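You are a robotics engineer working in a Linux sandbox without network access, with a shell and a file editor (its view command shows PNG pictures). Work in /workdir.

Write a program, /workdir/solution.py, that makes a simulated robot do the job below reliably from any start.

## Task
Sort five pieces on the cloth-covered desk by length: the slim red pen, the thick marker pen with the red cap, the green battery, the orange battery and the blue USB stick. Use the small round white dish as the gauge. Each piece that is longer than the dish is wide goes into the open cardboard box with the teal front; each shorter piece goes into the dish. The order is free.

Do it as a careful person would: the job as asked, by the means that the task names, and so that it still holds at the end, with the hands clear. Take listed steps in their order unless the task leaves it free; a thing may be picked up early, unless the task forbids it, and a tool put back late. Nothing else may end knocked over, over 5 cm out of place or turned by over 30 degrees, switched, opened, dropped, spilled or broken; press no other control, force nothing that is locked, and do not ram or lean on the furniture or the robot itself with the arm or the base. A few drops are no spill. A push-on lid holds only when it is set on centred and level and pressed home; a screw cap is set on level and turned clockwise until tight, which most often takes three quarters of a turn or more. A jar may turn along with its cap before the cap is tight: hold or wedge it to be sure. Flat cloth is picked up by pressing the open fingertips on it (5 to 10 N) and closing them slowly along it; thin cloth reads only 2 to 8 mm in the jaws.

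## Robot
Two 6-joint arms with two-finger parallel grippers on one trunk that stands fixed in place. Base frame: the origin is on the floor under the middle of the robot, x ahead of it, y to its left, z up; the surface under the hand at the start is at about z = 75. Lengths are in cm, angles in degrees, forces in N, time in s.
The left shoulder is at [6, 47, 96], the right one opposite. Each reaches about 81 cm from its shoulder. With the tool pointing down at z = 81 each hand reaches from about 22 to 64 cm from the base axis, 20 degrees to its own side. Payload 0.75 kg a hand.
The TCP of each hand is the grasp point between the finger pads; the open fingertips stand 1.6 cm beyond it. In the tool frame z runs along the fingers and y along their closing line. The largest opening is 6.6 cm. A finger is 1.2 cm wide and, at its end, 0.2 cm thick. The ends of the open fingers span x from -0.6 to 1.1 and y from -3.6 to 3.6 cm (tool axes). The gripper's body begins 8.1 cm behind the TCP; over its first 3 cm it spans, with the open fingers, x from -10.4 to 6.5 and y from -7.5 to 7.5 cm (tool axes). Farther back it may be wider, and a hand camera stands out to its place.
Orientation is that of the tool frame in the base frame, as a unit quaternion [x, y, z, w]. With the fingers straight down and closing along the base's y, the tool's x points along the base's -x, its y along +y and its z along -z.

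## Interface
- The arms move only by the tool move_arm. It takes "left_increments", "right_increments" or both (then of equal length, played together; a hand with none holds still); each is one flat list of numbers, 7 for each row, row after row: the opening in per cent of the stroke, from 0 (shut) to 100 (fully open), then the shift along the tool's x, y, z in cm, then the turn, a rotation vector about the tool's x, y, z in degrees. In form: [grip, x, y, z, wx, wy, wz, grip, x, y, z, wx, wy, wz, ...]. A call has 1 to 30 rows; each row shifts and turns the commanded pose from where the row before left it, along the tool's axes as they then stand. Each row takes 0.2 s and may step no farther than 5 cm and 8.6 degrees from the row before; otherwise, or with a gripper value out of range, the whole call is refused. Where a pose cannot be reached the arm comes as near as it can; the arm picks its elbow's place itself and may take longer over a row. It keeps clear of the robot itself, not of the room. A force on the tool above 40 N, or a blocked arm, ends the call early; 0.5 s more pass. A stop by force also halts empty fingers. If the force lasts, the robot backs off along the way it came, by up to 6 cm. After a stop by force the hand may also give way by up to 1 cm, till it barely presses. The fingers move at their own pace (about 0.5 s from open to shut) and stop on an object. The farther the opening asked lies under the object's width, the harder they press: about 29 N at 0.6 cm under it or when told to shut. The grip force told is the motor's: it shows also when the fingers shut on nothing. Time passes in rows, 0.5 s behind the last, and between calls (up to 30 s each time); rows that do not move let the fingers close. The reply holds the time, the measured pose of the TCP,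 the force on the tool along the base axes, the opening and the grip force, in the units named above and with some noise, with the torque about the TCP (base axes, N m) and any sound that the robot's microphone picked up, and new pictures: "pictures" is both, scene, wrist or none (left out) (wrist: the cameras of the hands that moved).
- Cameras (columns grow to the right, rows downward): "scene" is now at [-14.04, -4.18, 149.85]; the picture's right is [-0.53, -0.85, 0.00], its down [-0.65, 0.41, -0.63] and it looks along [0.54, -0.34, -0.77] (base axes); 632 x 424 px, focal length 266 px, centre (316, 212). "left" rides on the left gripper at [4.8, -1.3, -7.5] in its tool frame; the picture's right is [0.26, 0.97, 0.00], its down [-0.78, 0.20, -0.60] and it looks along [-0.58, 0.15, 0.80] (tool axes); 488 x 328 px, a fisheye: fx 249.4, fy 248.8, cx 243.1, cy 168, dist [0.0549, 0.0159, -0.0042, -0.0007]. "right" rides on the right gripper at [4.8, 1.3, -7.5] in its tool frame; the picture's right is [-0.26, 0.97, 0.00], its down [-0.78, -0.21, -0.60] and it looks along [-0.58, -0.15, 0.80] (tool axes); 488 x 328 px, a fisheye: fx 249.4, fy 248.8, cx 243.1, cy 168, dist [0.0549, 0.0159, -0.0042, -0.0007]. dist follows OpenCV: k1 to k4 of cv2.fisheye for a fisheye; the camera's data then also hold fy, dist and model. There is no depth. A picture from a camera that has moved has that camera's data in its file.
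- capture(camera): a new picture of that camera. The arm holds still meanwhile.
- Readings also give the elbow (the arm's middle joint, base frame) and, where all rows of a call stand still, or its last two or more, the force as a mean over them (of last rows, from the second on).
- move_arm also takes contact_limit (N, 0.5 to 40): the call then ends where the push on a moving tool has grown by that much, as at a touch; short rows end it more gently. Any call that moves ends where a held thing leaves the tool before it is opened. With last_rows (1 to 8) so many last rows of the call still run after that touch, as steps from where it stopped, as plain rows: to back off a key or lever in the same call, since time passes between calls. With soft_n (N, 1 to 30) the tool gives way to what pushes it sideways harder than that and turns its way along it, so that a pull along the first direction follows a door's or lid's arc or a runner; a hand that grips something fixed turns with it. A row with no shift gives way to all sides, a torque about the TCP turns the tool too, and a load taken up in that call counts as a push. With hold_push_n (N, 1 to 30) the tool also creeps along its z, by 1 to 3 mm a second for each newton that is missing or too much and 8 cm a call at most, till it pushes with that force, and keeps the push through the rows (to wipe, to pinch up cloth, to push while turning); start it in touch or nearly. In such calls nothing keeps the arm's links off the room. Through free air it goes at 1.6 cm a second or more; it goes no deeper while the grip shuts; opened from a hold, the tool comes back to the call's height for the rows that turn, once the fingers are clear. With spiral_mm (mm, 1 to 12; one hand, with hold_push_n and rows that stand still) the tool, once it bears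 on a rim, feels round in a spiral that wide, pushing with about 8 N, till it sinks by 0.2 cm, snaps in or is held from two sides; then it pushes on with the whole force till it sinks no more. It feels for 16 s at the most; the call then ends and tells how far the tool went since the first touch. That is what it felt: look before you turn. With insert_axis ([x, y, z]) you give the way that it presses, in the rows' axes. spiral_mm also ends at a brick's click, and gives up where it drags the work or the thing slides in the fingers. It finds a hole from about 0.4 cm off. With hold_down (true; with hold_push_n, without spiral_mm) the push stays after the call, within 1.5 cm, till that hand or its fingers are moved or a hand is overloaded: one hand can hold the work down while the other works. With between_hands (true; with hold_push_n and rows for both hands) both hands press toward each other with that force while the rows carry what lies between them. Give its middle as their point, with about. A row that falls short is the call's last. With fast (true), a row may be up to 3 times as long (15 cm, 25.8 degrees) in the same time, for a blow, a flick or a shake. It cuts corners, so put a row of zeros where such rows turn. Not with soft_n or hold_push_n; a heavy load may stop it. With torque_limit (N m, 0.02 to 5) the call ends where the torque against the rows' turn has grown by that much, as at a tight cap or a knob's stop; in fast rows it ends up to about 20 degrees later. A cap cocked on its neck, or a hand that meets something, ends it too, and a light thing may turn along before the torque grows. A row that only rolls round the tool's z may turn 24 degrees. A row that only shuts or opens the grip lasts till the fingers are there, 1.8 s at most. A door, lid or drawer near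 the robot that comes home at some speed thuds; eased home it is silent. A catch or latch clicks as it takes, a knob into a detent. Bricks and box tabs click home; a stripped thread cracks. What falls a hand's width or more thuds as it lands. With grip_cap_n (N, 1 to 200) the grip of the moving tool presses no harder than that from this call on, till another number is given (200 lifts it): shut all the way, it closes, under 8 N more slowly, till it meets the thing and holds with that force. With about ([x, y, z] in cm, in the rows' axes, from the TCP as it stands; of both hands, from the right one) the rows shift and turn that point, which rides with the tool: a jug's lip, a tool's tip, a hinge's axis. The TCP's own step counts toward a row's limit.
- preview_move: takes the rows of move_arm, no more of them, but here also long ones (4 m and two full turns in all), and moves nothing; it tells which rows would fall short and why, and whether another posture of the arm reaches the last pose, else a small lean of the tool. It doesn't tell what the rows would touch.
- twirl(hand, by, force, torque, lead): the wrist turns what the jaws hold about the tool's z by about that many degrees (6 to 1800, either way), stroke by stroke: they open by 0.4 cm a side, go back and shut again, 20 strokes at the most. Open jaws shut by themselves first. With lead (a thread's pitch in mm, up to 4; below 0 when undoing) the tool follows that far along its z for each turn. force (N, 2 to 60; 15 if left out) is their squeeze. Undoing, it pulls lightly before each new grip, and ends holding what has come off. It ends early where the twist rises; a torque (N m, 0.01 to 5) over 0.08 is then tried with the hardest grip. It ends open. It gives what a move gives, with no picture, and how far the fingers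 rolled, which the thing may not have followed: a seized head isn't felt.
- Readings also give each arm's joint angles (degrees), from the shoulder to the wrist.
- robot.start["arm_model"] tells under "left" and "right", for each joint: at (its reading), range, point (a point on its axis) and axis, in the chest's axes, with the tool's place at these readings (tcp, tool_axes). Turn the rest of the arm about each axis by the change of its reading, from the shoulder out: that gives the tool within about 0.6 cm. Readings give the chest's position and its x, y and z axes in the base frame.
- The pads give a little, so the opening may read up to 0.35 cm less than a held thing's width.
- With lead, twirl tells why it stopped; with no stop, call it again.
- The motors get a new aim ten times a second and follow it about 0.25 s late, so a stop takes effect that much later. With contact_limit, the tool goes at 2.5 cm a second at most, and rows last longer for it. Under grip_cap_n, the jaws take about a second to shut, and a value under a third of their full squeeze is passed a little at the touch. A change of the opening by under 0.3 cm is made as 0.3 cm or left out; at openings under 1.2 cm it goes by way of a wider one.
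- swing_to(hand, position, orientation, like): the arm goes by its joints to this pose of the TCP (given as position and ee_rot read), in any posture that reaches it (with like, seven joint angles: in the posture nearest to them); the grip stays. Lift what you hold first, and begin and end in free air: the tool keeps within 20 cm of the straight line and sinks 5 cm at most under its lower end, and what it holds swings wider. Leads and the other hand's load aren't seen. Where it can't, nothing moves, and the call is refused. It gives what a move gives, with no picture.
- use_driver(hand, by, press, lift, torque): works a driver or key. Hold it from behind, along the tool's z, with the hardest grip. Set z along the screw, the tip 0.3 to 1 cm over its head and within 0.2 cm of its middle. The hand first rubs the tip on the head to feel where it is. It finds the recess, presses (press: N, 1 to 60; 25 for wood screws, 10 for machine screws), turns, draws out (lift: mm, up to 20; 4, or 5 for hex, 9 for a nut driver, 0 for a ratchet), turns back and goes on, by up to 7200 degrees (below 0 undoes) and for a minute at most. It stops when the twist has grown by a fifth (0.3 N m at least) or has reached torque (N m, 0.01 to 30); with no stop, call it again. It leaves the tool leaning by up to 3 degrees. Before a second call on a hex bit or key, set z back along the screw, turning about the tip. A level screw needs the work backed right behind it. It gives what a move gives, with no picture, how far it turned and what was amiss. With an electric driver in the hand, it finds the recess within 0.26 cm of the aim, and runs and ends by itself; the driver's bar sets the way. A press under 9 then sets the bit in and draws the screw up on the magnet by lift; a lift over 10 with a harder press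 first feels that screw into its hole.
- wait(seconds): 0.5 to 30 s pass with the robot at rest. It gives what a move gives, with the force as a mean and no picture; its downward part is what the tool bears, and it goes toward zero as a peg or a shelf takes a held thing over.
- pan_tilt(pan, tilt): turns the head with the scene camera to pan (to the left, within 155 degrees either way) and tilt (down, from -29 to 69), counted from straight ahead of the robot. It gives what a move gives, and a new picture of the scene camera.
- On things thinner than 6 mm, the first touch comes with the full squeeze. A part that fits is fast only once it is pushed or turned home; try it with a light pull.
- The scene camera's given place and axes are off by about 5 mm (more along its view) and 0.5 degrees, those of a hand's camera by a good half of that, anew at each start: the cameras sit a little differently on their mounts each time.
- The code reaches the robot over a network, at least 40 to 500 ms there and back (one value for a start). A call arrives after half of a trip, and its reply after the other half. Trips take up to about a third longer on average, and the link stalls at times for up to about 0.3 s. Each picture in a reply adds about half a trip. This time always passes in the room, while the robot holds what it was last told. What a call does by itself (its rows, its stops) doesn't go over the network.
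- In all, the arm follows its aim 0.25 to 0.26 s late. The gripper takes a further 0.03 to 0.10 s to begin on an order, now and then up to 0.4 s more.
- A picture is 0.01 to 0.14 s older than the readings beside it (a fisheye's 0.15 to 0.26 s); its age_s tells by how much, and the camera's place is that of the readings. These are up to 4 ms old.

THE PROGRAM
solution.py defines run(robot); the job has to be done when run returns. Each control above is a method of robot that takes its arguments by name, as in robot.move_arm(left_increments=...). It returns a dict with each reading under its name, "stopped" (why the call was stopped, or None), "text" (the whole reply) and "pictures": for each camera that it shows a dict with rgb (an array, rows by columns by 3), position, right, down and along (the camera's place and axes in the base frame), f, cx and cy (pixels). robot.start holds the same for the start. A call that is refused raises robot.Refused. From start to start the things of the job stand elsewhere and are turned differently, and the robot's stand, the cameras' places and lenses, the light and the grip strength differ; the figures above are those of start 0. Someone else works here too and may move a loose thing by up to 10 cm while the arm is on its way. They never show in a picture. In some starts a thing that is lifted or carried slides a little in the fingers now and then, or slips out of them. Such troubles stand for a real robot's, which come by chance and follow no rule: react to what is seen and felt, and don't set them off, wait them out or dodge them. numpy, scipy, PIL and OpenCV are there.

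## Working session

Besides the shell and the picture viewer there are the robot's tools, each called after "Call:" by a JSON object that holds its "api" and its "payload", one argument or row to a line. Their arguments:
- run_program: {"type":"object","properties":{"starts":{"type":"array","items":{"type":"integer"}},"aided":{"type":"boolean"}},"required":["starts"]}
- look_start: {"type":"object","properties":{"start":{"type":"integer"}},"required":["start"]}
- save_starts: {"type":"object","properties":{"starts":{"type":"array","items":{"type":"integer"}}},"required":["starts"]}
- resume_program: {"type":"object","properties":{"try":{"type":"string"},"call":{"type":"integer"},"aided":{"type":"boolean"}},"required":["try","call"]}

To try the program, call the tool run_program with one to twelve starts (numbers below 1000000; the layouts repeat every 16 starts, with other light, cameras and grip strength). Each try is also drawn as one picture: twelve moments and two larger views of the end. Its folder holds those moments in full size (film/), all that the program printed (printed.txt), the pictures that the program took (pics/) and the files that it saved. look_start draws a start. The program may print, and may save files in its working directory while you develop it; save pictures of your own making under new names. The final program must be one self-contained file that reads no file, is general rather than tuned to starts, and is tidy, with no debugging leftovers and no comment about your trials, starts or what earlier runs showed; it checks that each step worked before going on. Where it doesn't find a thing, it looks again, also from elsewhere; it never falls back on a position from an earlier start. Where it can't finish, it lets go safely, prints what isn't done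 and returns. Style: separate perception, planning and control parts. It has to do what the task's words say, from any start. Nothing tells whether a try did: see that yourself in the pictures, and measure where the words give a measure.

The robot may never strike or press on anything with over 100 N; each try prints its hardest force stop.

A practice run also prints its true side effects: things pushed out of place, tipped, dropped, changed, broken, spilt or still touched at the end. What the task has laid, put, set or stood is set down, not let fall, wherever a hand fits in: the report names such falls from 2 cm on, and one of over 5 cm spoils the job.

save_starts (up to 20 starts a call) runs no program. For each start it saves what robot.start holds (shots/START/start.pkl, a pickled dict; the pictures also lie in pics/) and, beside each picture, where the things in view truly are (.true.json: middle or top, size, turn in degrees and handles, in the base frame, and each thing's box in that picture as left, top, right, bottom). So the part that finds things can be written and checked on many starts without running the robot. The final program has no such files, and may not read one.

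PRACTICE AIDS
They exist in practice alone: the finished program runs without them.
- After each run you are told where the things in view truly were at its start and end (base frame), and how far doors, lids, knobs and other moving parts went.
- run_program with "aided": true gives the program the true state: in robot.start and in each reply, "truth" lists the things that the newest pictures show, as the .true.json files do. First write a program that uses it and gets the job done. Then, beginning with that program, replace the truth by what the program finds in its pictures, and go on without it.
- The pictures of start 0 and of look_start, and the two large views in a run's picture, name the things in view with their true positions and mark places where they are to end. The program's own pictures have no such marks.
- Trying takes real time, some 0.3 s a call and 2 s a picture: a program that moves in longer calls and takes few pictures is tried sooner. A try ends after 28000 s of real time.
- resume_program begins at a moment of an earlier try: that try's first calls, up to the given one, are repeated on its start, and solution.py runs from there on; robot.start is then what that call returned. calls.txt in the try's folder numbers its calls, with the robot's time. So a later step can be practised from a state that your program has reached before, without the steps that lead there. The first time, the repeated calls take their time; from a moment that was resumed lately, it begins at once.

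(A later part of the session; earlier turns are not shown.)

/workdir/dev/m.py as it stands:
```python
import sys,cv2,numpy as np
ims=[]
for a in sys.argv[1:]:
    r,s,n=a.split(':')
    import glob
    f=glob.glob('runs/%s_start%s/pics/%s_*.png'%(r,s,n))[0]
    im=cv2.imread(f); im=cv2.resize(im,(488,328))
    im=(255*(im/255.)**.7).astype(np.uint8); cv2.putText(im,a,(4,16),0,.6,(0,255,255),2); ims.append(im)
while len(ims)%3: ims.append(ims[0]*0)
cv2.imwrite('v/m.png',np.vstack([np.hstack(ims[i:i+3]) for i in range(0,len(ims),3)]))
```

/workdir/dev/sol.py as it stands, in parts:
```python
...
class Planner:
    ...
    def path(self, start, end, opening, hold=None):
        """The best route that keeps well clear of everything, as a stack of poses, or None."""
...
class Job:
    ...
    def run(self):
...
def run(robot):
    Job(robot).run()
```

Call:
{"api": "run_program", "payload": {
  "starts": [512,529,546,563,580,597,614,631,648,665,682,699]
}}

```text
start 512: the program ran to its end; ended at 342 s after 249 calls; force stops 0; side effects: none; picture: runs/026_start512/film.png
truly, at the start (base frame, cm): pen middle [25.0, -0.6, 75.8], turned -55.0 degrees; software box middle [35.7, -26.1, 86.8], turned -90.0 degrees; marker pen middle [22.8, -22.9, 75.9], turned 94.0 degrees; rechargeable battery middle [40.0, 4.0, 76.0], turned -90.0 degrees; trinket dish middle [50.0, -5.0, 76.2], turned -90.0 degrees; rechargeable battery middle [35.7, -10.7, 76.0], turned 177.0 degrees; usb stick middle [32.0, 2.5, 75.8], turned 0.0 degrees; software box lid middle [41.5, -26.2, 94.2], turned to 170.0 degrees (shut 0.0, open 170.0); handbook cover middle [36.1, -27.0, 79.9], turned to -0.0 degrees (shut 0.0, open 175.0); handbook middle [36.0, -27.0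, 78.7], turned -91.0 degrees; mouse mat middle [31.3, -1.8, 75.1], turned -90.0 degrees; keypad enter key middle [34.5, 19.7, 75.9], slid to -0.0 (shut 0.0, open 0.2); keypad plus key middle [37.3, 19.8, 76.2], slid to -0.0 (shut 0.0, open 0.2); keypad dot key middle [33.4, 21.5, 75.9], slid to -0.0 (shut 0.0, open 0.2); course book middle [36.0, -27.1, 76.2], turned -91.0 degrees; keypad three key middle [35.3, 21.6, 76.0], slid to -0.0 (shut 0.0, open 0.2)
truly, at the end (base frame, cm): pen middle [36.4, -26.3, 81.4], turned 68.0 degrees; software box middle [36.2, -26.3, 86.8], turned -91.0 degrees; marker pen middle [37.4, -24.1, 86.2], turned 100.0 degrees; rechargeable battery middle [48.8, -4.5, 76.5], turned -116.0 degrees; trinket dish middle [50.1, -5.1, 76.2], turned -90.0 degrees; rechargeable battery middle [51.8, -5.8, 76.6], turned -116.0 degrees; usb stick middle [50.5, -4.8, 76.3], turned -26.0 degrees; software box lid middle [41.9, -26.4, 94.2], turned to 170.0 degrees (shut 0.0, open 170.0); n key middle [34.0, 46.2, 76.0], slid to -0.0 (shut 0.0, open 0.2); b key middle [33.9, 48.1, 76.0], slid to -0.0 (shut 0.0, open 0.2); space bar middle [32.0, 47.9, 75.9], slid to -0.0 (shut 0.0, open 0.2); h key middle [35.8, 47.2, 76.2], slid to -0.0 (shut 0.0, open 0.2); m key middle [34.1, 44.3, 76.0], slid to -0.0 (shut 0.0, open 0.2); j key middle [35.9, 45.3, 76.2], slid to -0.0 (shut 0.0, open 0.2); v key middle [33.8, 49.9, 76.0], slid to -0.0 (shut 0.0, open 0.2); g key middle [35.7, 49.1, 76.2], slid to -0.0 (shut 0.0, open 0.2)
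truly, parts that move: software box lid turns from 0 (shut) to 170 (open) degrees: 170 at the start, 170 to 170 on the way, 170 at the end; handbook cover turns from 0 (shut) to 175 (open) degrees: -0 at the start, -0 to -0 on the way, -0 at the end; keypad enter key slides from 0 (shut) to 2 (open) mm: -0 at the start, -0 to -0 on the way, -0 at the end; keypad plus key slides from 0 (shut) to 2 (open) mm: -0 at the start, -0 to -0 on the way, -0 at the end; keypad dot key slides from 0 (shut) to 2 (open) mm: -0 at the start, -0 to -0 on the way, -0 at the end; keypad three key slides from 0 (shut) to 2 (open) mm: -0 at the start, -0 to -0 on the way, -0 at the end; n key slides from 0 (shut) to 2 (open) mm: -0 at the start, -0 to -0 on the way, -0 at the end; b key slides from 0 (shut) to 2 (open) mm: -0 at the start, -0 to -0 on the way, -0 at the end
thick marker pen: the fingers met something above the ground.
The blue USB stick is in the dish: it is 5.9 cm long, the dish 10.8 cm wide.
The green battery is in the dish: it is 4.8 cm long, the dish 10.8 cm wide.
The orange battery is in the dish: it is 4.6 cm long, the dish 10.8 cm wide.
The slim red pen is in the box: it is 13.8 cm long, the dish 10.8 cm wide.
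The thick marker pen is in the box: it is 13.6 cm long, the dish 10.8 cm wide.

start 529: the program ran to its end; ended at 309 s after 227 calls; force stops 0; side effects: none; picture: runs/026_start529/film.png
truly, at the start (base frame, cm): pen middle [29.2, 13.0, 75.8], turned -124.0 degrees; software box middle [40.7, -11.1, 86.8], turned -90.0 degrees; marker pen middle [24.3, -8.1, 75.9], turned 91.0 degrees; rechargeable battery middle [45.0, 19.0, 76.0], turned -90.0 degrees; trinket dish middle [55.0, 10.0, 76.2], turned -90.0 degrees; rechargeable battery middle [42.1, 9.6, 76.0], turned -69.0 degrees; usb stick middle [37.0, 17.5, 75.8], turned 0.0 degrees; mouse mat middle [36.3, 13.2, 75.1], turned -90.0 degrees; keypad enter key middle [39.5, 34.7, 75.9], slid to -0.0 (shut 0.0, open 0.2); software box lid middle [46.5, -11.2, 94.2], turned to 170.0 degrees (shut 0.0, open 170.0); keypad dot key middle [38.4, 36.5, 75.9], slid to -0.0 (shut 0.0, open 0.2); keypad plus key middle [42.3, 34.8, 76.2], slid to -0.0 (shut 0.0, open 0.2); keypad three key middle [40.3, 36.6, 76.0], slid to -0.0 (shut 0.0, open 0.2); keypad minus key middle [44.2, 34.9, 76.4], slid to -0.0 (shut 0.0, open 0.2); keypad six key middle [42.2, 36.7, 76.2], slid to -0.0 (shut 0.0, open 0.2); headphone plug middle [52.0, -44.5, 79.3], turned -90.0 degrees
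truly, at the end (base frame, cm): pen middle [41.6, -11.0, 82.5], turned 103.0 degrees; software box middle [40.7, -11.1, 86.8], turned -90.0 degrees; marker pen middle [40.3, -11.1, 83.1], turned 92.0 degrees; rechargeable battery middle [53.3, 9.6, 76.5], turned -74.0 degrees; trinket dish middle [55.0, 10.0, 76.2], turned -90.0 degrees; rechargeable battery middle [56.6, 10.7, 76.5], turned -67.0 degrees; usb stick middle [55.1, 9.8, 76.3], turned 19.0 degrees; second ctrl key middle [37.7, 50.0, 75.9], slid to -0.0 (shut 0.0, open 0.2); second shift key middle [39.6, 50.6, 76.0], slid to -0.0 (shut 0.0, open 0.2); menu key middle [37.5, 53.1, 75.9], slid to -0.0 (shut 0.0, open 0.2); enter key middle [41.5, 50.2, 76.2], slid to -0.0 (shut 0.0, open 0.2); keypad zero key middle [38.3, 39.3, 75.9], slid to -0.0 (shut 0.0, open 0.2); second alt key middle [37.4, 55.7, 75.9], slid to -0.0 (shut 0.0, open 0.2); headphone plug middle [52.0, -44.5, 79.3], turned -90.0 degrees; backspace key middle [45.2, 50.2, 76.5], slid to -0.0 (shut 0.0, open 0.2); mic fader middle [51.7, -57.8, 80.2], slid to 0.0 (shut 0.0, open 6.0)
truly, parts that move: keypad enter key slides from 0 (shut) to 2 (open) mm: -0 at the start, -0 to -0 on the way, -0 at the end; software box lid turns from 0 (shut) to 170 (open) degrees: 170 at the start, 170 to 170 on the way, 170 at the end; keypad dot key slides from 0 (shut) to 2 (open) mm: -0 at the start, -0 to -0 on the way, -0 at the end; keypad plus key slides from 0 (shut) to 2 (open) mm: -0 at the start, -0 to -0 on the way, -0 at the end; keypad three key slides from 0 (shut) to 2 (open) mm: -0 at the start, -0 to -0 on the way, -0 at the end; keypad minus key slides from 0 (shut) to 2 (open) mm: -0 at the start, -0 to -0 on the way, -0 at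 the end; keypad six key slides from 0 (shut) to 2 (open) mm: -0 at the start, -0 to -0 on the way, -0 at the end; left key slides from 0 (shut) to 2 (open) mm: -0 at the start, -0 to -0 on the way, -0 at the end
blue USB stick: it lies elsewhere than was thought.
The blue USB stick is in the dish: it is 5.4 cm long, the dish 10.9 cm wide.
The green battery is in the dish: it is 5.1 cm long, the dish 10.9 cm wide.
The orange battery is in the dish: it is 5.0 cm long, the dish 10.9 cm wide.
The slim red pen is in the box: it is 14.0 cm long, the dish 10.9 cm wide.
The thick marker pen is in the box: it is 13.2 cm long, the dish 10.9 cm wide.

start 546: the program ran to its end; ended at 290 s after 231 calls; force stops 0; side effects: none; picture: runs/026_start546/film.png
truly, at the start (base frame, cm): pen middle [34.8, 9.8, 75.8], turned 12.0 degrees; software box middle [45.7, -11.1, 86.8], turned -90.0 degrees; marker pen middle [30.5, -7.0, 75.9], turned -90.0 degrees; rechargeable battery middle [50.0, 19.0, 76.0], turned -90.0 degrees; trinket dish middle [60.0, 10.0, 76.2], turned -90.0 degrees; rechargeable battery middle [47.8, 8.1, 76.0], turned 154.0 degrees; usb stick middle [42.0, 17.5, 75.8], turned 0.0 degrees; software box lid middle [51.5, -11.2, 94.2], turned to 170.0 degrees (shut 0.0, open 170.0); handbook cover middle [46.1, -12.0, 79.9], turned to -0.0 degrees (shut 0.0, open 175.0); handbook middle [46.0, -12.0, 78.7], turned -91.0 degrees; mouse mat middle [41.3, 13.2, 75.1], turned -90.0 degrees; course book middle [46.0, -12.1, 76.2], turned -91.0 degrees
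truly, at the end (base frame, cm): pen middle [46.8, -11.1, 82.6], turned 100.0 degrees; software box middle [45.7, -11.1, 86.8], turned -90.0 degrees; marker pen middle [45.1, -11.1, 83.0], turned 99.0 degrees; rechargeable battery middle [59.7, 8.5, 76.5], turned -19.0 degrees; trinket dish middle [60.0, 10.0, 76.2], turned -90.0 degrees; rechargeable battery middle [60.2, 10.9, 77.5], turned 159.0 degrees; second ctrl key middle [42.7, 50.0, 75.9], slid to -0.0 (shut 0.0, open 0.2); down key middle [43.0, 44.8, 75.9], slid to -0.0 (shut 0.0, open 0.2); right key middle [43.1, 42.9, 75.9], slid to -0.0 (shut 0.0, open 0.2); second shift key middle [44.6, 50.6, 76.0], slid to -0.0 (shut 0.0, open 0.2); up key middle [44.9, 44.9, 76.0], slid to -0.0 (shut 0.0, open 0.2); keypad zero key middle [43.3, 39.3, 75.9], slid to -0.0 (shut 0.0, open 0.2); enter key middle [46.5, 50.2, 76.2], slid to -0.0 (shut 0.0, open 0.2); keypad one key middle [45.1, 40.4, 76.0], slid to -0.0 (shut 0.0, open 0.2); manual middle [31.7, -65.0, 75.8], turned -90.0 degrees; keypad two key middle [45.2, 38.5, 76.0], slid to -0.0 (shut 0.0, open 0.2)
truly, parts that move: software box lid turns from 0 (shut) to 170 (open) degrees: 170 at the start, 170 to 170 on the way, 170 at the end; handbook cover turns from 0 (shut) to 175 (open) degrees: -0 at the start, -0 to -0 on the way, -0 at the end; left key slides from 0 (shut) to 2 (open) mm: -0 at the start, -0 to -0 on the way, -0 at the end; second ctrl key slides from 0 (shut) to 2 (open) mm: -0 at the start, -0 to -0 on the way, -0 at the end; down key slides from 0 (shut) to 2 (open) mm: -0 at the start, -0 to -0 on the way, -0 at the end; menu key slides from 0 (shut) to 2 (open) mm: -0 at the start, -0 to -0 on the way, -0 at the end; right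 key slides from 0 (shut) to 2 (open) mm: -0 at the start, -0 to -0 on the way, -0 at the end; second shift key slides from 0 (shut) to 2 (open) mm: -0 at the start, -0 to -0 on the way, -0 at the end
green battery: it lies elsewhere than was thought.
The blue USB stick is in the dish: it is 5.3 cm long, the dish 11.3 cm wide.
The green battery is in the dish: it is 4.9 cm long, the dish 11.3 cm wide.
The orange battery is in the dish: it is 4.8 cm long, the dish 11.3 cm wide.
The slim red pen is in the box: it is 14.4 cm long, the dish 11.3 cm wide.
The thick marker pen is in the box: it is 13.1 cm long, the dish 11.3 cm wide.

start 563: the program ran to its end; ended at 318 s after 224 calls; force stops 0; side effects: none; picture: runs/026_start563/film.png
truly, at the start (base frame, cm): pen middle [32.3, 9.0, 75.8], turned -97.0 degrees; software box middle [40.7, -16.1, 86.8], turned -90.0 degrees; marker pen middle [25.5, -12.0, 75.9], turned -90.0 degrees; rechargeable battery middle [45.0, 14.0, 76.0], turned -90.0 degrees; trinket dish middle [56.9, 5.6, 76.2], turned 93.0 degrees; rechargeable battery middle [46.2, 3.4, 76.0], turned 52.0 degrees; usb stick middle [37.0, 12.5, 75.8], turned 0.0 degrees; software box lid middle [46.5, -16.2, 94.2], turned to 170.0 degrees (shut 0.0, open 170.0); handbook cover middle [41.1, -17.0, 79.9], turned to -0.0 degrees (shut 0.0, open 175.0); handbook middle [41.0, -17.0, 78.7], turned -91.0 degrees; mouse mat middle [36.3, 8.2, 75.1], turned -90.0 degrees; course book middle [41.0, -17.1, 76.2], turned -91.0 degrees; keypad enter key middle [39.5, 29.7, 75.9], slid to -0.0 (shut 0.0, open 0.2); keypad dot key middle [38.4, 31.5, 75.9], slid to -0.0 (shut 0.0, open 0.2); keypad plus key middle [42.3, 29.8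, 76.2], slid to -0.0 (shut 0.0, open 0.2); keypad three key middle [40.3, 31.6, 76.0], slid to -0.0 (shut 0.0, open 0.2)
truly, at the end (base frame, cm): pen middle [41.6, -16.1, 82.5], turned 102.0 degrees; software box middle [40.7, -16.1, 86.8], turned -90.0 degrees; marker pen middle [40.0, -16.1, 82.9], turned -100.0 degrees; rechargeable battery middle [55.6, 4.2, 76.5], turned -41.0 degrees; trinket dish middle [56.9, 5.6, 76.2], turned 93.0 degrees; rechargeable battery middle [57.8, 6.8, 76.5], turned 142.0 degrees; usb stick middle [57.2, 5.2, 76.3], turned 52.0 degrees; software box lid middle [46.5, -16.2, 94.2], turned to 170.0 degrees (shut 0.0, open 170.0); menu key middle [37.5, 48.1, 75.9], slid to -0.0 (shut 0.0, open 0.2); second ctrl key middle [37.7, 45.0, 75.9], slid to -0.0 (shut 0.0, open 0.2); second shift key middle [39.6, 45.6, 76.0], slid to -0.0 (shut 0.0, open 0.2); headphone plug middle [52.0, -49.5, 79.3], turned -90.0 degrees; enter key middle [41.5, 45.2, 76.2], slid to -0.0 (shut 0.0, open 0.2); space bar middle [37.0, 58.0, 75.9], slid to -0.0 (shut 0.0, open 0.2); computer keyboard middle [41.9, 49.4, 75.8], turned -87.0 degrees; keypad zero key middle [38.3, 34.3, 75.9], slid to -0.0 (shut 0.0, open 0.2)
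truly, parts that move: software box lid turns from 0 (shut) to 170 (open) degrees: 170 at the start, 170 to 170 on the way, 170 at the end; handbook cover turns from 0 (shut) to 175 (open) degrees: -0 at the start, -0 to -0 on the way, -0 at the end; keypad enter key slides from 0 (shut) to 2 (open) mm: -0 at the start, -0 to -0 on the way, -0 at the end; keypad dot key slides from 0 (shut) to 2 (open) mm: -0 at the start, -0 to -0 on the way, -0 at the end; keypad plus key slides from 0 (shut) to 2 (open) mm: -0 at the start, -0 to -0 on the way, -0 at the end; keypad three key slides from 0 (shut) to 2 (open) mm: -0 at the start, -0 to -0 on the way, -0 at the end; menu key slides from 0 (shut) to 2 (open) mm: -0 at the start, -0 to -0 on the way, -0 at the end; second ctrl key slides from 0 (shut) to 2 (open) mm: -0 at the start, -0 to -0 on the way, -0 at the end
The blue USB stick is in the dish: it is 5.2 cm long, the dish 10.6 cm wide.
The green battery is in the dish: it is 4.8 cm long, the dish 10.6 cm wide.
The orange battery is in the dish: it is 4.7 cm long, the dish 10.6 cm wide.
The slim red pen is in the box: it is 13.8 cm long, the dish 10.6 cm wide.
The thick marker pen is in the box: it is 13.5 cm long, the dish 10.6 cm wide.

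start 580: the program ran to its end; ended at 314 s after 236 calls; force stops 0; side effects: none; picture: runs/026_start580/film.png
truly, at the start (base frame, cm): pen middle [31.6, 0.9, 75.8], turned -96.0 degrees; software box middle [40.7, -21.1, 86.8], turned -90.0 degrees; marker pen middle [25.5, -17.0, 75.9], turned -90.0 degrees; rechargeable battery middle [45.0, 9.0, 76.0], turned -90.0 degrees; trinket dish middle [55.0, 0.0, 76.2], turned -90.0 degrees; rechargeable battery middle [39.7, -4.5, 76.0], turned 25.0 degrees; usb stick middle [37.0, 7.5, 75.8], turned 0.0 degrees; software box lid middle [46.5, -21.2, 94.2], turned to 170.0 degrees (shut 0.0, open 170.0); handbook cover middle [41.1, -22.0, 79.9], turned to -0.0 degrees (shut 0.0, open 175.0); handbook middle [41.0, -22.0, 78.7], turned -91.0 degrees; mouse mat middle [36.3, 3.2, 75.1], turned -90.0 degrees; course book middle [41.0, -22.1, 76.2], turned -91.0 degrees; keypad enter key middle [39.5, 24.7, 75.9], slid to -0.0 (shut 0.0, open 0.2); keypad dot key middle [38.4, 26.5, 75.9], slid to -0.0 (shut 0.0, open 0.2); keypad plus key middle [42.3, 24.8, 76.2], slid to -0.0 (shut 0.0, open 0.2); keypad three key middle [40.3, 26.6, 76.0], slid to -0.0 (shut 0.0, open 0.2)
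truly, at the end (base frame, cm): pen middle [42.0, -21.1, 82.7], turned 79.0 degrees; software box middle [40.7, -21.1, 86.8], turned -90.0 degrees; marker pen middle [40.4, -21.2, 82.6], turned 78.0 degrees; rechargeable battery middle [53.5, -1.9, 77.5], turned 145.0 degrees; trinket dish middle [55.0, 0.0, 76.2], turned -90.0 degrees; rechargeable battery middle [54.5, 1.4, 76.5], turned 20.0 degrees; usb stick middle [55.0, -0.3, 76.3], turned -67.0 degrees; software box lid middle [46.5, -21.2, 94.2], turned to 170.0 degrees (shut 0.0, open 170.0); menu key middle [37.6, 43.1, 75.9], slid to -0.0 (shut 0.0, open 0.2); space bar middle [37.0, 52.9, 75.9], slid to -0.0 (shut 0.0, open 0.2); second ctrl key middle [37.7, 40.0, 75.9], slid to -0.0 (shut 0.0, open 0.2); second shift key middle [39.6, 40.6, 76.0], slid to -0.0 (shut 0.0, open 0.2); headphone plug middle [52.0, -54.5, 79.3], turned -90.0 degrees; enter key middle [41.5, 40.2, 76.2], slid to -0.0 (shut 0.0, open 0.2); computer keyboard middle [41.9, 44.3, 75.8], turned -87.0 degrees; shift key middle [38.3, 63.6, 76.0], slid to -0.0 (shut 0.0, open 0.2)
truly, parts that move: software box lid turns from 0 (shut) to 170 (open) degrees: 170 at the start, 170 to 170 on the way, 170 at the end; handbook cover turns from 0 (shut) to 175 (open) degrees: -0 at the start, -0 to -0 on the way, -0 at the end; keypad enter key slides from 0 (shut) to 2 (open) mm: -0 at the start, -0 to -0 on the way, -0 at the end; keypad dot key slides from 0 (shut) to 2 (open) mm: -0 at the start, -0 to -0 on the way, -0 at the end; keypad plus key slides from 0 (shut) to 2 (open) mm: -0 at the start, -0 to -0 on the way, -0 at the end; keypad three key slides from 0 (shut) to 2 (open) mm: -0 at the start, -0 to -0 on the way, -0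 at the end; second alt key slides from 0 (shut) to 2 (open) mm: -0 at the start, -0 to -0 on the way, -0 at the end; comma key slides from 0 (shut) to 2 (open) mm: -0 at the start, -0 to -0 on the way, -0 at the end
green battery: it isn't where it was.
The blue USB stick is in the dish: it is 5.4 cm long, the dish 10.9 cm wide.
The green battery is in the dish: it is 4.9 cm long, the dish 10.9 cm wide.
The orange battery is in the dish: it is 4.9 cm long, the dish 10.9 cm wide.
The slim red pen is in the box: it is 13.7 cm long, the dish 10.9 cm wide.
The thick marker pen is in the box: it is 13.5 cm long, the dish 10.9 cm wide.

start 597: the program ran to its end; ended at 330 s after 235 calls; force stops 0; side effects: none; picture: runs/026_start597/film.png
truly, at the start (base frame, cm): pen middle [34.0, 12.2, 75.8], turned 74.0 degrees; software box middle [45.7, -11.1, 86.8], turned -90.0 degrees; marker pen middle [31.4, -4.4, 75.9], turned 95.0 degrees; rechargeable battery middle [50.0, 19.0, 76.0], turned -90.0 degrees; trinket dish middle [60.0, 10.0, 76.2], turned -90.0 degrees; rechargeable battery middle [47.4, 8.2, 76.0], turned -60.0 degrees; usb stick middle [42.0, 17.5, 75.8], turned 0.0 degrees; software box lid middle [51.5, -11.2, 94.2], turned to 170.0 degrees (shut 0.0, open 170.0); handbook cover middle [46.1, -12.0, 79.9], turned to -0.0 degrees (shut 0.0, open 175.0); handbook middle [46.0, -12.0, 78.7], turned -91.0 degrees; mouse mat middle [41.3, 13.2, 75.1], turned -90.0 degrees; course book middle [46.0, -12.1, 76.2], turned -91.0 degrees; keypad enter key middle [44.5, 34.7, 75.9], slid to -0.0 (shut 0.0, open 0.2); keypad dot key middle [43.4, 36.5, 75.9], slid to -0.0 (shut 0.0, open 0.2); keypad plus key middle [47.3,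 34.8, 76.2], slid to -0.0 (shut 0.0, open 0.2); keypad three key middle [45.3, 36.6, 76.0], slid to -0.0 (shut 0.0, open 0.2)
truly, at the end (base frame, cm): pen middle [44.9, -11.1, 82.9], turned 84.0 degrees; software box middle [45.7, -11.1, 86.8], turned -90.0 degrees; marker pen middle [46.0, -11.1, 84.0], turned -77.0 degrees; rechargeable battery middle [58.8, 8.9, 76.5], turned 141.0 degrees; trinket dish middle [60.0, 10.0, 76.2], turned -90.0 degrees; rechargeable battery middle [61.0, 11.4, 76.5], turned -37.0 degrees; usb stick middle [60.1, 9.9, 76.3], turned 51.0 degrees; second ctrl key middle [42.7, 50.0, 75.9], slid to -0.0 (shut 0.0, open 0.2); menu key middle [42.6, 53.1, 75.9], slid to -0.0 (shut 0.0, open 0.2); second shift key middle [44.6, 50.6, 76.0], slid to -0.0 (shut 0.0, open 0.2); keypad zero key middle [43.3, 39.3, 75.9], slid to -0.0 (shut 0.0, open 0.2); enter key middle [46.5, 50.2, 76.2], slid to -0.0 (shut 0.0, open 0.2); manual middle [31.7, -65.0, 75.8], turned -90.0 degrees; keypad enter key middle [44.5, 34.7, 75.9], slid to -0.0 (shut 0.0, open 0.2); headphone plug middle [57.0, -44.5, 79.3], turned -90.0 degrees
truly, parts that move: software box lid turns from 0 (shut) to 170 (open) degrees: 170 at the start, 170 to 170 on the way, 170 at the end; handbook cover turns from 0 (shut) to 175 (open) degrees: -0 at the start, -0 to -0 on the way, -0 at the end; keypad enter key slides from 0 (shut) to 2 (open) mm: -0 at the start, -0 to -0 on the way, -0 at the end; keypad dot key slides from 0 (shut) to 2 (open) mm: -0 at the start, -0 to -0 on the way, -0 at the end; keypad plus key slides from 0 (shut) to 2 (open) mm: -0 at the start, -0 to -0 on the way, -0 at the end; keypad three key slides from 0 (shut) to 2 (open) mm: -0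 at the start, -0 to -0 on the way, -0 at the end; left key slides from 0 (shut) to 2 (open) mm: -0 at the start, -0 to -0 on the way, -0 at the end; second ctrl key slides from 0 (shut) to 2 (open) mm: -0 at the start, -0 to -0 on the way, -0 at the end
green battery: it lies elsewhere than was thought.
The blue USB stick is in the dish: it is 5.4 cm long, the dish 10.6 cm wide.
The green battery is in the dish: it is 5.0 cm long, the dish 10.6 cm wide.
The orange battery is in the dish: it is 5.0 cm long, the dish 10.6 cm wide.
The slim red pen is in the box: it is 14.1 cm long, the dish 10.6 cm wide.
The thick marker pen is in the box: it is 13.3 cm long, the dish 10.6 cm wide.

start 614: the program ran to its end; ended at 286 s after 227 calls; force stops 0; side effects: none; picture: runs/026_start614/film.png
truly, at the start (base frame, cm): pen middle [34.5, -7.9, 75.8], turned -8.0 degrees; software box middle [45.7, -26.1, 86.8], turned -90.0 degrees; marker pen middle [29.1, -20.5, 75.9], turned 95.0 degrees; rechargeable battery middle [50.0, 4.0, 76.0], turned -90.0 degrees; trinket dish middle [60.0, -5.0, 76.2], turned -90.0 degrees; rechargeable battery middle [50.7, -3.5, 76.0], turned 43.0 degrees; usb stick middle [42.0, 2.5, 75.8], turned 0.0 degrees; software box lid middle [51.5, -26.2, 94.2], turned to 170.0 degrees (shut 0.0, open 170.0); handbook cover middle [46.1, -27.0, 79.9], turned to -0.0 degrees (shut 0.0, open 175.0); handbook middle [46.0, -27.0, 78.7], turned -91.0 degrees; mouse mat middle [41.3, -1.8, 75.1], turned -90.0 degrees; course book middle [46.0, -27.1, 76.2], turned -91.0 degrees; keypad enter key middle [44.5, 19.7, 75.9], slid to -0.0 (shut 0.0, open 0.2); keypad dot key middle [43.4, 21.5, 75.9], slid to -0.0 (shut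 0.0, open 0.2); keypad three key middle [45.3, 21.6, 76.0], slid to -0.0 (shut 0.0, open 0.2); keypad plus key middle [47.3, 19.8, 76.2], slid to -0.0 (shut 0.0, open 0.2)
truly, at the end (base frame, cm): pen middle [44.7, -26.1, 82.6], turned 102.0 degrees; software box middle [45.7, -26.1, 86.8], turned -90.0 degrees; marker pen middle [46.2, -26.1, 82.6], turned 102.0 degrees; rechargeable battery middle [60.4, -6.9, 76.5], turned -169.0 degrees; trinket dish middle [60.0, -5.0, 76.2], turned -90.0 degrees; rechargeable battery middle [59.4, -3.2, 76.5], turned 19.0 degrees; usb stick middle [60.7, -5.0, 76.3], turned -79.0 degrees; software box lid middle [51.5, -26.2, 94.2], turned to 170.0 degrees (shut 0.0, open 170.0); space bar middle [42.0, 48.0, 75.9], slid to -0.0 (shut 0.0, open 0.2); b key middle [43.9, 48.1, 76.0], slid to -0.0 (shut 0.0, open 0.2); v key middle [43.8, 49.9, 76.0], slid to -0.0 (shut 0.0, open 0.2); n key middle [44.0, 46.2, 76.0], slid to -0.0 (shut 0.0, open 0.2); c key middle [43.7, 51.8, 76.0], slid to -0.0 (shut 0.0, open 0.2); alt key middle [41.6, 55.2, 75.9], slid to -0.0 (shut 0.0, open 0.2); m key middle [44.1, 44.3, 76.0], slid to -0.0 (shut 0.0, open 0.2); second alt key middle [42.4, 40.7, 75.9], slid to -0.0 (shut 0.0, open 0.2)
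truly, parts that move: software box lid turns from 0 (shut) to 170 (open) degrees: 170 at the start, 170 to 170 on the way, 170 at the end; handbook cover turns from 0 (shut) to 175 (open) degrees: -0 at the start, -0 to -0 on the way, -0 at the end; keypad enter key slides from 0 (shut) to 2 (open) mm: -0 at the start, -0 to -0 on the way, -0 at the end; keypad dot key slides from 0 (shut) to 2 (open) mm: -0 at the start, -0 to -0 on the way, -0 at the end; keypad three key slides from 0 (shut) to 2 (open) mm: -0 at the start, -0 to -0 on the way, -0 at the end; keypad plus key slides from 0 (shut) to 2 (open) mm: -0 at the start, -0 to -0 on the way, -0 at the end; space bar slides from 0 (shut) to 2 (open) mm: -0 at the start, -0 to -0 on the way, -0 at the end; b key slides from 0 (shut) to 2 (open) mm: -0 at the start, -0 to -0 on the way, -0 at the end
blue USB stick: it lies elsewhere than was thought.
The blue USB stick is in the dish: it is 4.9 cm long, the dish 10.6 cm wide.
The green battery is in the dish: it is 5.0 cm long, the dish 10.6 cm wide.
The orange battery is in the dish: it is 4.6 cm long, the dish 10.6 cm wide.
The slim red pen is in the box: it is 14.9 cm long, the dish 10.6 cm wide.
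The thick marker pen is in the box: it is 13.5 cm long, the dish 10.6 cm wide.

start 631: the program ran to its end; ended at 262 s after 213 calls; force stops 0; side effects: none; picture: runs/026_start631/film.png
truly, at the start (base frame, cm): pen middle [32.7, 0.8, 75.8], turned 13.0 degrees; software box middle [40.7, -16.1, 86.8], turned -90.0 degrees; marker pen middle [25.5, -12.0, 75.9], turned -90.0 degrees; rechargeable battery middle [45.0, 14.0, 76.0], turned -90.0 degrees; trinket dish middle [55.0, 5.0, 76.2], turned -90.0 degrees; rechargeable battery middle [45.3, 1.6, 76.0], turned 169.0 degrees; usb stick middle [37.0, 12.5, 75.8], turned 0.0 degrees; software box lid middle [46.5, -16.2, 94.2], turned to 170.0 degrees (shut 0.0, open 170.0); handbook cover middle [41.1, -17.0, 79.9], turned to -0.0 degrees (shut 0.0, open 175.0); handbook middle [41.0, -17.0, 78.7], turned -91.0 degrees; mouse mat middle [36.3, 8.2, 75.1], turned -90.0 degrees; course book middle [41.0, -17.1, 76.2], turned -91.0 degrees; keypad enter key middle [39.5, 29.7, 75.9], slid to -0.0 (shut 0.0, open 0.2); keypad dot key middle [38.4, 31.5, 75.9], slid to -0.0 (shut 0.0, open 0.2); keypad plus key middle [42.3, 29.8, 76.2], slid to -0.0 (shut 0.0, open 0.2); keypad three key middle [40.3, 31.6, 76.0], slid to -0.0 (shut 0.0, open 0.2)
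truly, at the end (base frame, cm): software box middle [40.8, -16.1, 86.8], turned -90.0 degrees; marker pen middle [42.4, -16.2, 83.2], turned -91.0 degrees; rechargeable battery middle [53.6, 3.9, 76.5], turned -55.0 degrees; trinket dish middle [55.0, 5.0, 76.2], turned -90.0 degrees; rechargeable battery middle [54.2, 6.5, 77.5], turned 155.0 degrees; usb stick middle [55.6, 4.7, 76.3], turned 27.0 degrees; software box lid middle [46.5, -16.2, 94.2], turned to 170.0 degrees (shut 0.0, open 170.0); menu key middle [37.6, 48.1, 75.9], slid to -0.0 (shut 0.0, open 0.2); second ctrl key middle [37.7, 45.0, 75.9], slid to -0.0 (shut 0.0, open 0.2); second alt key middle [37.4, 50.7, 75.9], slid to -0.0 (shut 0.0, open 0.2); headphone plug middle [52.0, -49.5, 79.3], turned -90.0 degrees; slash key middle [39.4, 48.6, 76.0], slid to -0.0 (shut 0.0, open 0.2); second shift key middle [39.6, 45.6, 76.0], slid to -0.0 (shut 0.0, open 0.2); dot key middle [39.3, 50.5, 76.0], slid to -0.0 (shut 0.0, open 0.2); left key middle [37.9, 41.7, 75.9], slid to -0.0 (shut 0.0, open 0.2); comma key middle [39.2, 52.4, 76.0], slid to -0.0 (shut 0.0, open 0.2)
truly, parts that move: software box lid turns from 0 (shut) to 170 (open) degrees: 170 at the start, 170 to 170 on the way, 170 at the end; handbook cover turns from 0 (shut) to 175 (open) degrees: -0 at the start, -0 to -0 on the way, -0 at the end; keypad enter key slides from 0 (shut) to 2 (open) mm: -0 at the start, -0 to -0 on the way, -0 at the end; keypad dot key slides from 0 (shut) to 2 (open) mm: -0 at the start, -0 to -0 on the way, -0 at the end; keypad plus key slides from 0 (shut) to 2 (open) mm: -0 at the start, -0 to -0 on the way, -0 at the end; keypad three key slides from 0 (shut) to 2 (open) mm: -0 at the start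, -0 to -0 on the way, -0 at the end; menu key slides from 0 (shut) to 2 (open) mm: -0 at the start, -0 to -0 on the way, -0 at the end; second ctrl key slides from 0 (shut) to 2 (open) mm: -0 at the start, -0 to -0 on the way, -0 at the end
The blue USB stick is in the dish: it is 5.4 cm long, the dish 11.0 cm wide.
The green battery is in the dish: it is 5.1 cm long, the dish 11.0 cm wide.
The orange battery is in the dish: it is 5.1 cm long, the dish 11.0 cm wide.
The slim red pen is in the box: it is 14.5 cm long, the dish 11.0 cm wide.
The thick marker pen is in the box: it is 13.0 cm long, the dish 11.0 cm wide.

start 648: the program ran to its end; ended at 286 s after 231 calls; force stops 0; side effects: none; picture: runs/026_start648/film.png
truly, at the start (base frame, cm): pen middle [32.2, -8.3, 75.8], turned 136.0 degrees; software box middle [40.7, -26.1, 86.8], turned -90.0 degrees; marker pen middle [25.5, -22.0, 75.9], turned -90.0 degrees; rechargeable battery middle [45.0, 4.0, 76.0], turned -90.0 degrees; trinket dish middle [56.4, -5.1, 76.2], turned -6.0 degrees; rechargeable battery middle [43.7, -8.1, 76.0], turned -14.0 degrees; usb stick middle [37.0, 2.5, 75.8], turned 0.0 degrees; software box lid middle [46.5, -26.2, 94.2], turned to 170.0 degrees (shut 0.0, open 170.0); handbook cover middle [41.1, -27.0, 79.9], turned to -0.0 degrees (shut 0.0, open 175.0); handbook middle [41.0, -27.0, 78.7], turned -91.0 degrees; course book cover middle [41.0, -27.1, 77.5], turned to -0.0 degrees (shut 0.0, open 175.0); mouse mat middle [36.3, -1.8, 75.1], turned -90.0 degrees; course book middle [41.0, -27.1, 76.2], turned -91.0 degrees; keypad enter key middle [39.5, 19.7, 75.9], slid to -0.0 (shut 0.0, open 0.2); keypad dot key middle [38.4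, 21.5, 75.9], slid to -0.0 (shut 0.0, open 0.2); keypad plus key middle [42.3, 19.8, 76.2], slid to -0.0 (shut 0.0, open 0.2)
truly, at the end (base frame, cm): pen middle [39.8, -26.1, 82.5], turned 103.0 degrees; software box middle [40.7, -26.1, 86.8], turned -90.0 degrees; marker pen middle [41.9, -26.2, 83.2], turned -85.0 degrees; rechargeable battery middle [55.4, -3.9, 76.5], turned -153.0 degrees; trinket dish middle [56.4, -5.1, 76.2], turned -6.0 degrees; rechargeable battery middle [55.5, -5.8, 77.5], turned 22.0 degrees; usb stick middle [57.1, -5.7, 76.3], turned -56.0 degrees; software box lid middle [46.5, -26.1, 94.2], turned to 170.0 degrees (shut 0.0, open 170.0); space bar middle [37.0, 48.0, 75.9], slid to -0.0 (shut 0.0, open 0.2); b key middle [38.9, 48.1, 76.0], slid to -0.0 (shut 0.0, open 0.2); v key middle [38.8, 49.9, 76.0], slid to -0.0 (shut 0.0, open 0.2); n key middle [39.0, 46.2, 76.0], slid to -0.0 (shut 0.0, open 0.2); c key middle [38.7, 51.8, 76.0], slid to -0.0 (shut 0.0, open 0.2); m key middle [39.1, 44.3, 76.0], slid to -0.0 (shut 0.0, open 0.2); g key middle [40.7, 49.1, 76.2], slid to -0.0 (shut 0.0, open 0.2); h key middle [40.8, 47.2, 76.2], slid to -0.0 (shut 0.0, open 0.2)
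truly, parts that move: software box lid turns from 0 (shut) to 170 (open) degrees: 170 at the start, 170 to 170 on the way, 170 at the end; handbook cover turns from 0 (shut) to 175 (open) degrees: -0 at the start, -0 to -0 on the way, -0 at the end; course book cover turns from 0 (shut) to 175 (open) degrees: -0 at the start, -0 to -0 on the way, -0 at the end; keypad enter key slides from 0 (shut) to 2 (open) mm: -0 at the start, -0 to -0 on the way, -0 at the end; keypad dot key slides from 0 (shut) to 2 (open) mm: -0 at the start, -0 to -0 on the way, -0 at the end; keypad plus key slides from 0 (shut) to 2 (open) mm: -0 at the start, -0 to -0 on the way, -0 at the end; space bar slides from 0 (shut) to 2 (open) mm: -0 at the start, -0 to -0 on the way, -0 at the end; b key slides from 0 (shut) to 2 (open) mm: -0 at the start, -0 to -0 on the way, -0 at the end
thick marker pen: it isn't where it was.
The blue USB stick is in the dish: it is 5.4 cm long, the dish 11.0 cm wide.
The green battery is in the dish: it is 4.9 cm long, the dish 11.0 cm wide.
The orange battery is in the dish: it is 4.4 cm long, the dish 11.0 cm wide.
The slim red pen is in the box: it is 13.8 cm long, the dish 11.0 cm wide.
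The thick marker pen is in the box: it is 13.2 cm long, the dish 11.0 cm wide.

start 665: the program ran to its end; ended at 296 s after 233 calls; force stops 0; side effects: none; picture: runs/026_start665/film.png
truly, at the start (base frame, cm): pen middle [41.6, 9.6, 75.8], turned -157.0 degrees; software box middle [50.7, -11.1, 86.8], turned -90.0 degrees; marker pen middle [36.4, -4.5, 75.9], turned -107.0 degrees; rechargeable battery middle [55.0, 19.0, 76.0], turned -90.0 degrees; trinket dish middle [65.0, 10.0, 76.2], turned -90.0 degrees; rechargeable battery middle [52.0, 7.8, 76.0], turned 70.0 degrees; usb stick middle [47.0, 17.5, 75.8], turned 0.0 degrees; software box lid middle [56.5, -11.2, 94.2], turned to 170.0 degrees (shut 0.0, open 170.0); handbook cover middle [51.1, -12.0, 79.9], turned to -0.0 degrees (shut 0.0, open 175.0); handbook middle [51.0, -12.0, 78.7], turned -91.0 degrees; mouse mat middle [46.3, 13.2, 75.1], turned -90.0 degrees; course book middle [51.0, -12.1, 76.2], turned -91.0 degrees
truly, at the end (base frame, cm): pen middle [50.6, -11.2, 83.0], turned -88.0 degrees; software box middle [50.7, -11.1, 86.8], turned -90.0 degrees; marker pen middle [49.2, -5.5, 87.1], turned 45.0 degrees; rechargeable battery middle [64.0, 9.1, 76.5], turned -43.0 degrees; trinket dish middle [65.0, 10.0, 76.2], turned -90.0 degrees; rechargeable battery middle [66.0, 12.1, 76.9], turned 142.0 degrees; usb stick middle [65.7, 10.1, 76.3], turned 48.0 degrees; manual middle [36.7, -65.0, 75.8], turned -90.0 degrees; left key middle [47.9, 46.7, 75.9], slid to -0.0 (shut 0.0, open 0.2); second ctrl key middle [47.7, 50.0, 75.9], slid to -0.0 (shut 0.0, open 0.2); down key middle [48.0, 44.8, 75.9], slid to -0.0 (shut 0.0, open 0.2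)
truly, parts that move: software box lid turns from 0 (shut) to 170 (open) degrees: 170 at the start, 170 to 170 on the way, 170 at the end; handbook cover turns from 0 (shut) to 175 (open) degrees: -0 at the start, -0 to -0 on the way, -0 at the end; left key slides from 0 (shut) to 2 (open) mm: -0 at the start, -0 to -0 on the way, -0 at the end; second ctrl key slides from 0 (shut) to 2 (open) mm: -0 at the start, -0 to -0 on the way, -0 at the end; down key slides from 0 (shut) to 2 (open) mm: -0 at the start, -0 to -0 on the way, -0 at the end; menu key slides from 0 (shut) to 2 (open) mm: -0 at the start, -0 to -0 on the way, -0 at the end; right key slides from 0 (shut) to 2 (open) mm: -0 at the start, -0 to -0 on the way, -0 at the end; second alt key slides from 0 (shut) to 2 (open) mm: -0 at the start, -0 to -0 on the way, -0 at the end
The blue USB stick is in the dish: it is 5.1 cm long, the dish 10.9 cm wide.
The green battery is in the dish: it is 4.9 cm long, the dish 10.9 cm wide.
The orange battery is in the dish: it is 4.8 cm long, the dish 10.9 cm wide.
The slim red pen is in the box: it is 13.8 cm long, the dish 10.9 cm wide.
The thick marker pen is in the box: it is 13.6 cm long, the dish 10.9 cm wide.

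start 682: the program ran to its end; ended at 297 s after 225 calls; force stops 0; side effects: none; picture: runs/026_start682/film.png
truly, at the start (base frame, cm): pen middle [29.2, 4.5, 75.8], turned 75.0 degrees; software box middle [40.7, -16.1, 86.8], turned -90.0 degrees; marker pen middle [26.4, -11.5, 75.9], turned 93.0 degrees; rechargeable battery middle [45.0, 14.0, 76.0], turned -90.0 degrees; trinket dish middle [56.8, 4.2, 76.2], turned -96.0 degrees; rechargeable battery middle [39.7, 1.0, 76.0], turned -69.0 degrees; usb stick middle [37.0, 12.5, 75.8], turned 0.0 degrees; software box lid middle [46.5, -16.2, 94.2], turned to 170.0 degrees (shut 0.0, open 170.0); handbook cover middle [41.1, -17.0, 79.9], turned to -0.0 degrees (shut 0.0, open 175.0); handbook middle [41.0, -17.0, 78.7], turned -91.0 degrees; mouse mat middle [36.3, 8.2, 75.1], turned -90.0 degrees; course book middle [41.0, -17.1, 76.2], turned -91.0 degrees; keypad enter key middle [39.5, 29.7, 75.9], slid to -0.0 (shut 0.0, open 0.2); keypad dot key middle [38.4, 31.5, 75.9], slid to -0.0 (shut 0.0, open 0.2); keypad plus key middle [42.3, 29.8, 76.2], slid to -0.0 (shut 0.0, open 0.2); keypad three key middle [40.3, 31.6, 76.0], slid to -0.0 (shut 0.0, open 0.2)
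truly, at the end (base frame, cm): pen middle [41.6, -16.2, 82.6], turned -77.0 degrees; software box middle [40.7, -16.1, 86.8], turned -90.0 degrees; marker pen middle [40.1, -16.1, 82.8], turned 99.0 degrees; rechargeable battery middle [56.5, 3.8, 76.5], turned -44.0 degrees; trinket dish middle [56.8, 4.2, 76.2], turned -96.0 degrees; rechargeable battery middle [55.4, 2.9, 76.6], turned -44.0 degrees; usb stick middle [57.4, 5.2, 76.3], turned 46.0 degrees; software box lid middle [46.5, -16.2, 94.2], turned to 170.0 degrees (shut 0.0, open 170.0); menu key middle [37.5, 48.1, 75.9], slid to -0.0 (shut 0.0, open 0.2); second ctrl key middle [37.7, 45.0, 75.9], slid to -0.0 (shut 0.0, open 0.2); second alt key middle [37.4, 50.7, 75.9], slid to -0.0 (shut 0.0, open 0.2); second shift key middle [39.6, 45.6, 76.0], slid to -0.0 (shut 0.0, open 0.2); headphone plug middle [52.0, -49.5, 79.3], turned -90.0 degrees; enter key middle [41.5, 45.2, 76.2], slid to -0.0 (shut 0.0, open 0.2); space bar middle [37.0, 58.0, 75.9], slid to -0.0 (shut 0.0, open 0.2); backspace key middle [45.2, 45.2, 76.5], slid to -0.0 (shut 0.0, open 0.2)
truly, parts that move: software box lid turns from 0 (shut) to 170 (open) degrees: 170 at the start, 170 to 170 on the way, 170 at the end; handbook cover turns from 0 (shut) to 175 (open) degrees: -0 at the start, -0 to -0 on the way, -0 at the end; keypad enter key slides from 0 (shut) to 2 (open) mm: -0 at the start, -0 to -0 on the way, -0 at the end; keypad dot key slides from 0 (shut) to 2 (open) mm: -0 at the start, -0 to -0 on the way, -0 at the end; keypad plus key slides from 0 (shut) to 2 (open) mm: -0 at the start, -0 to -0 on the way, -0 at the end; keypad three key slides from 0 (shut) to 2 (open) mm: -0 at the start, -0 to -0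 on the way, -0 at the end; menu key slides from 0 (shut) to 2 (open) mm: -0 at the start, -0 to -0 on the way, -0 at the end; second ctrl key slides from 0 (shut) to 2 (open) mm: -0 at the start, -0 to -0 on the way, -0 at the end
The blue USB stick is in the dish: it is 5.2 cm long, the dish 10.7 cm wide.
The green battery is in the dish: it is 5.0 cm long, the dish 10.7 cm wide.
The orange battery is in the dish: it is 4.8 cm long, the dish 10.7 cm wide.
The slim red pen is in the box: it is 14.0 cm long, the dish 10.7 cm wide.
The thick marker pen is in the box: it is 13.3 cm long, the dish 10.7 cm wide.

start 699: the program ran to its end; ended at 295 s after 218 calls; force stops 0; side effects: none; picture: runs/026_start699/film.png
truly, at the start (base frame, cm): pen middle [30.5, 8.5, 75.8], turned -79.0 degrees; software box middle [40.7, -16.1, 86.8], turned -90.0 degrees; marker pen middle [24.3, -10.3, 75.9], turned -86.0 degrees; rechargeable battery middle [45.0, 14.0, 76.0], turned -90.0 degrees; trinket dish middle [55.0, 5.0, 76.2], turned -90.0 degrees; rechargeable battery middle [43.5, 7.2, 76.0], turned 166.0 degrees; usb stick middle [37.0, 12.5, 75.8], turned 0.0 degrees; software box lid middle [46.5, -16.2, 94.2], turned to 170.0 degrees (shut 0.0, open 170.0); handbook cover middle [41.1, -17.0, 79.9], turned to -0.0 degrees (shut 0.0, open 175.0); handbook middle [41.0, -17.0, 78.7], turned -91.0 degrees; mouse mat middle [36.3, 8.2, 75.1], turned -90.0 degrees; course book middle [41.0, -17.1, 76.2], turned -91.0 degrees; keypad enter key middle [39.5, 29.7, 75.9], slid to -0.0 (shut 0.0, open 0.2); keypad dot key middle [38.4, 31.5, 75.9], slid to -0.0 (shut 0.0, open 0.2); keypad plus key middle [42.3, 29.8, 76.2], slid to -0.0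 (shut 0.0, open 0.2); keypad three key middle [40.3, 31.6, 76.0], slid to -0.0 (shut 0.0, open 0.2)
truly, at the end (base frame, cm): pen middle [41.5, -16.1, 82.5], turned 104.0 degrees; software box middle [40.7, -16.1, 86.8], turned -90.0 degrees; rechargeable battery middle [54.3, 4.7, 76.5], turned -71.0 degrees; trinket dish middle [55.0, 5.0, 76.2], turned -90.0 degrees; rechargeable battery middle [52.9, 4.5, 76.7], turned 109.0 degrees; usb stick middle [55.9, 4.9, 76.3], turned -161.0 degrees; software box lid middle [46.5, -16.2, 94.2], turned to 170.0 degrees (shut 0.0, open 170.0); menu key middle [37.5, 48.1, 75.9], slid to -0.0 (shut 0.0, open 0.2); second ctrl key middle [37.7, 45.0, 75.9], slid to -0.0 (shut 0.0, open 0.2); second alt key middle [37.4, 50.7, 75.9], slid to -0.0 (shut 0.0, open 0.2); slash key middle [39.4, 48.6, 76.0], slid to -0.0 (shut 0.0, open 0.2); second shift key middle [39.6, 45.6, 76.0], slid to -0.0 (shut 0.0, open 0.2); dot key middle [39.3, 50.5, 76.0], slid to -0.0 (shut 0.0, open 0.2); headphone plug middle [52.0, -49.5, 79.3], turned -90.0 degrees; left key middle [37.9, 41.7, 75.9], slid to -0.0 (shut 0.0, open 0.2); comma key middle [39.2, 52.4, 76.0], slid to -0.0 (shut 0.0, open 0.2)
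truly, parts that move: software box lid turns from 0 (shut) to 170 (open) degrees: 170 at the start, 170 to 170 on the way, 170 at the end; handbook cover turns from 0 (shut) to 175 (open) degrees: -0 at the start, -0 to -0 on the way, -0 at the end; keypad enter key slides from 0 (shut) to 2 (open) mm: -0 at the start, -0 to -0 on the way, -0 at the end; keypad dot key slides from 0 (shut) to 2 (open) mm: -0 at the start, -0 to -0 on the way, -0 at the end; keypad plus key slides from 0 (shut) to 2 (open) mm: -0 at the start, -0 to -0 on the way, -0 at the end; keypad three key slides from 0 (shut) to 2 (open) mm: -0 at the start, -0 to -0 on the way, -0 at the end; menu key slides from 0 (shut) to 2 (open) mm: -0 at the start, -0 to -0 on the way, -0 at the end; second ctrl key slides from 0 (shut) to 2 (open) mm: -0 at the start, -0 to -0 on the way, -0 at the end
The blue USB stick is in the dish: it is 5.3 cm long, the dish 10.6 cm wide.
The green battery is in the dish: it is 4.9 cm long, the dish 10.6 cm wide.
The orange battery is in the dish: it is 4.8 cm long, the dish 10.6 cm wide.
The slim red pen is in the box: it is 13.7 cm long, the dish 10.6 cm wide.
The thick marker pen is in the box: it is 13.1 cm long, the dish 10.6 cm wide.
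```

```bash
cd /workdir && cat > dev/last.py <<'EOF'
import sys,glob,subprocess,os
a=[]
for x in sys.argv[2:]:
    s,_,k=x.partition(':')
    F=[f for f in sorted(glob.glob('runs/%s_start%s/pics/*.png'%(sys.argv[1],s))) if 'scene' not in f]
    a.append('%s:%s:%s'%(sys.argv[1],s,os.path.basename(F[-int(k or 1)])[:3]))
subprocess.run(['python3','dev/m.py',*a])
EOF
python3 dev/last.py 026 546 546:2 631 699 512 665
```

```text
(no output)
```

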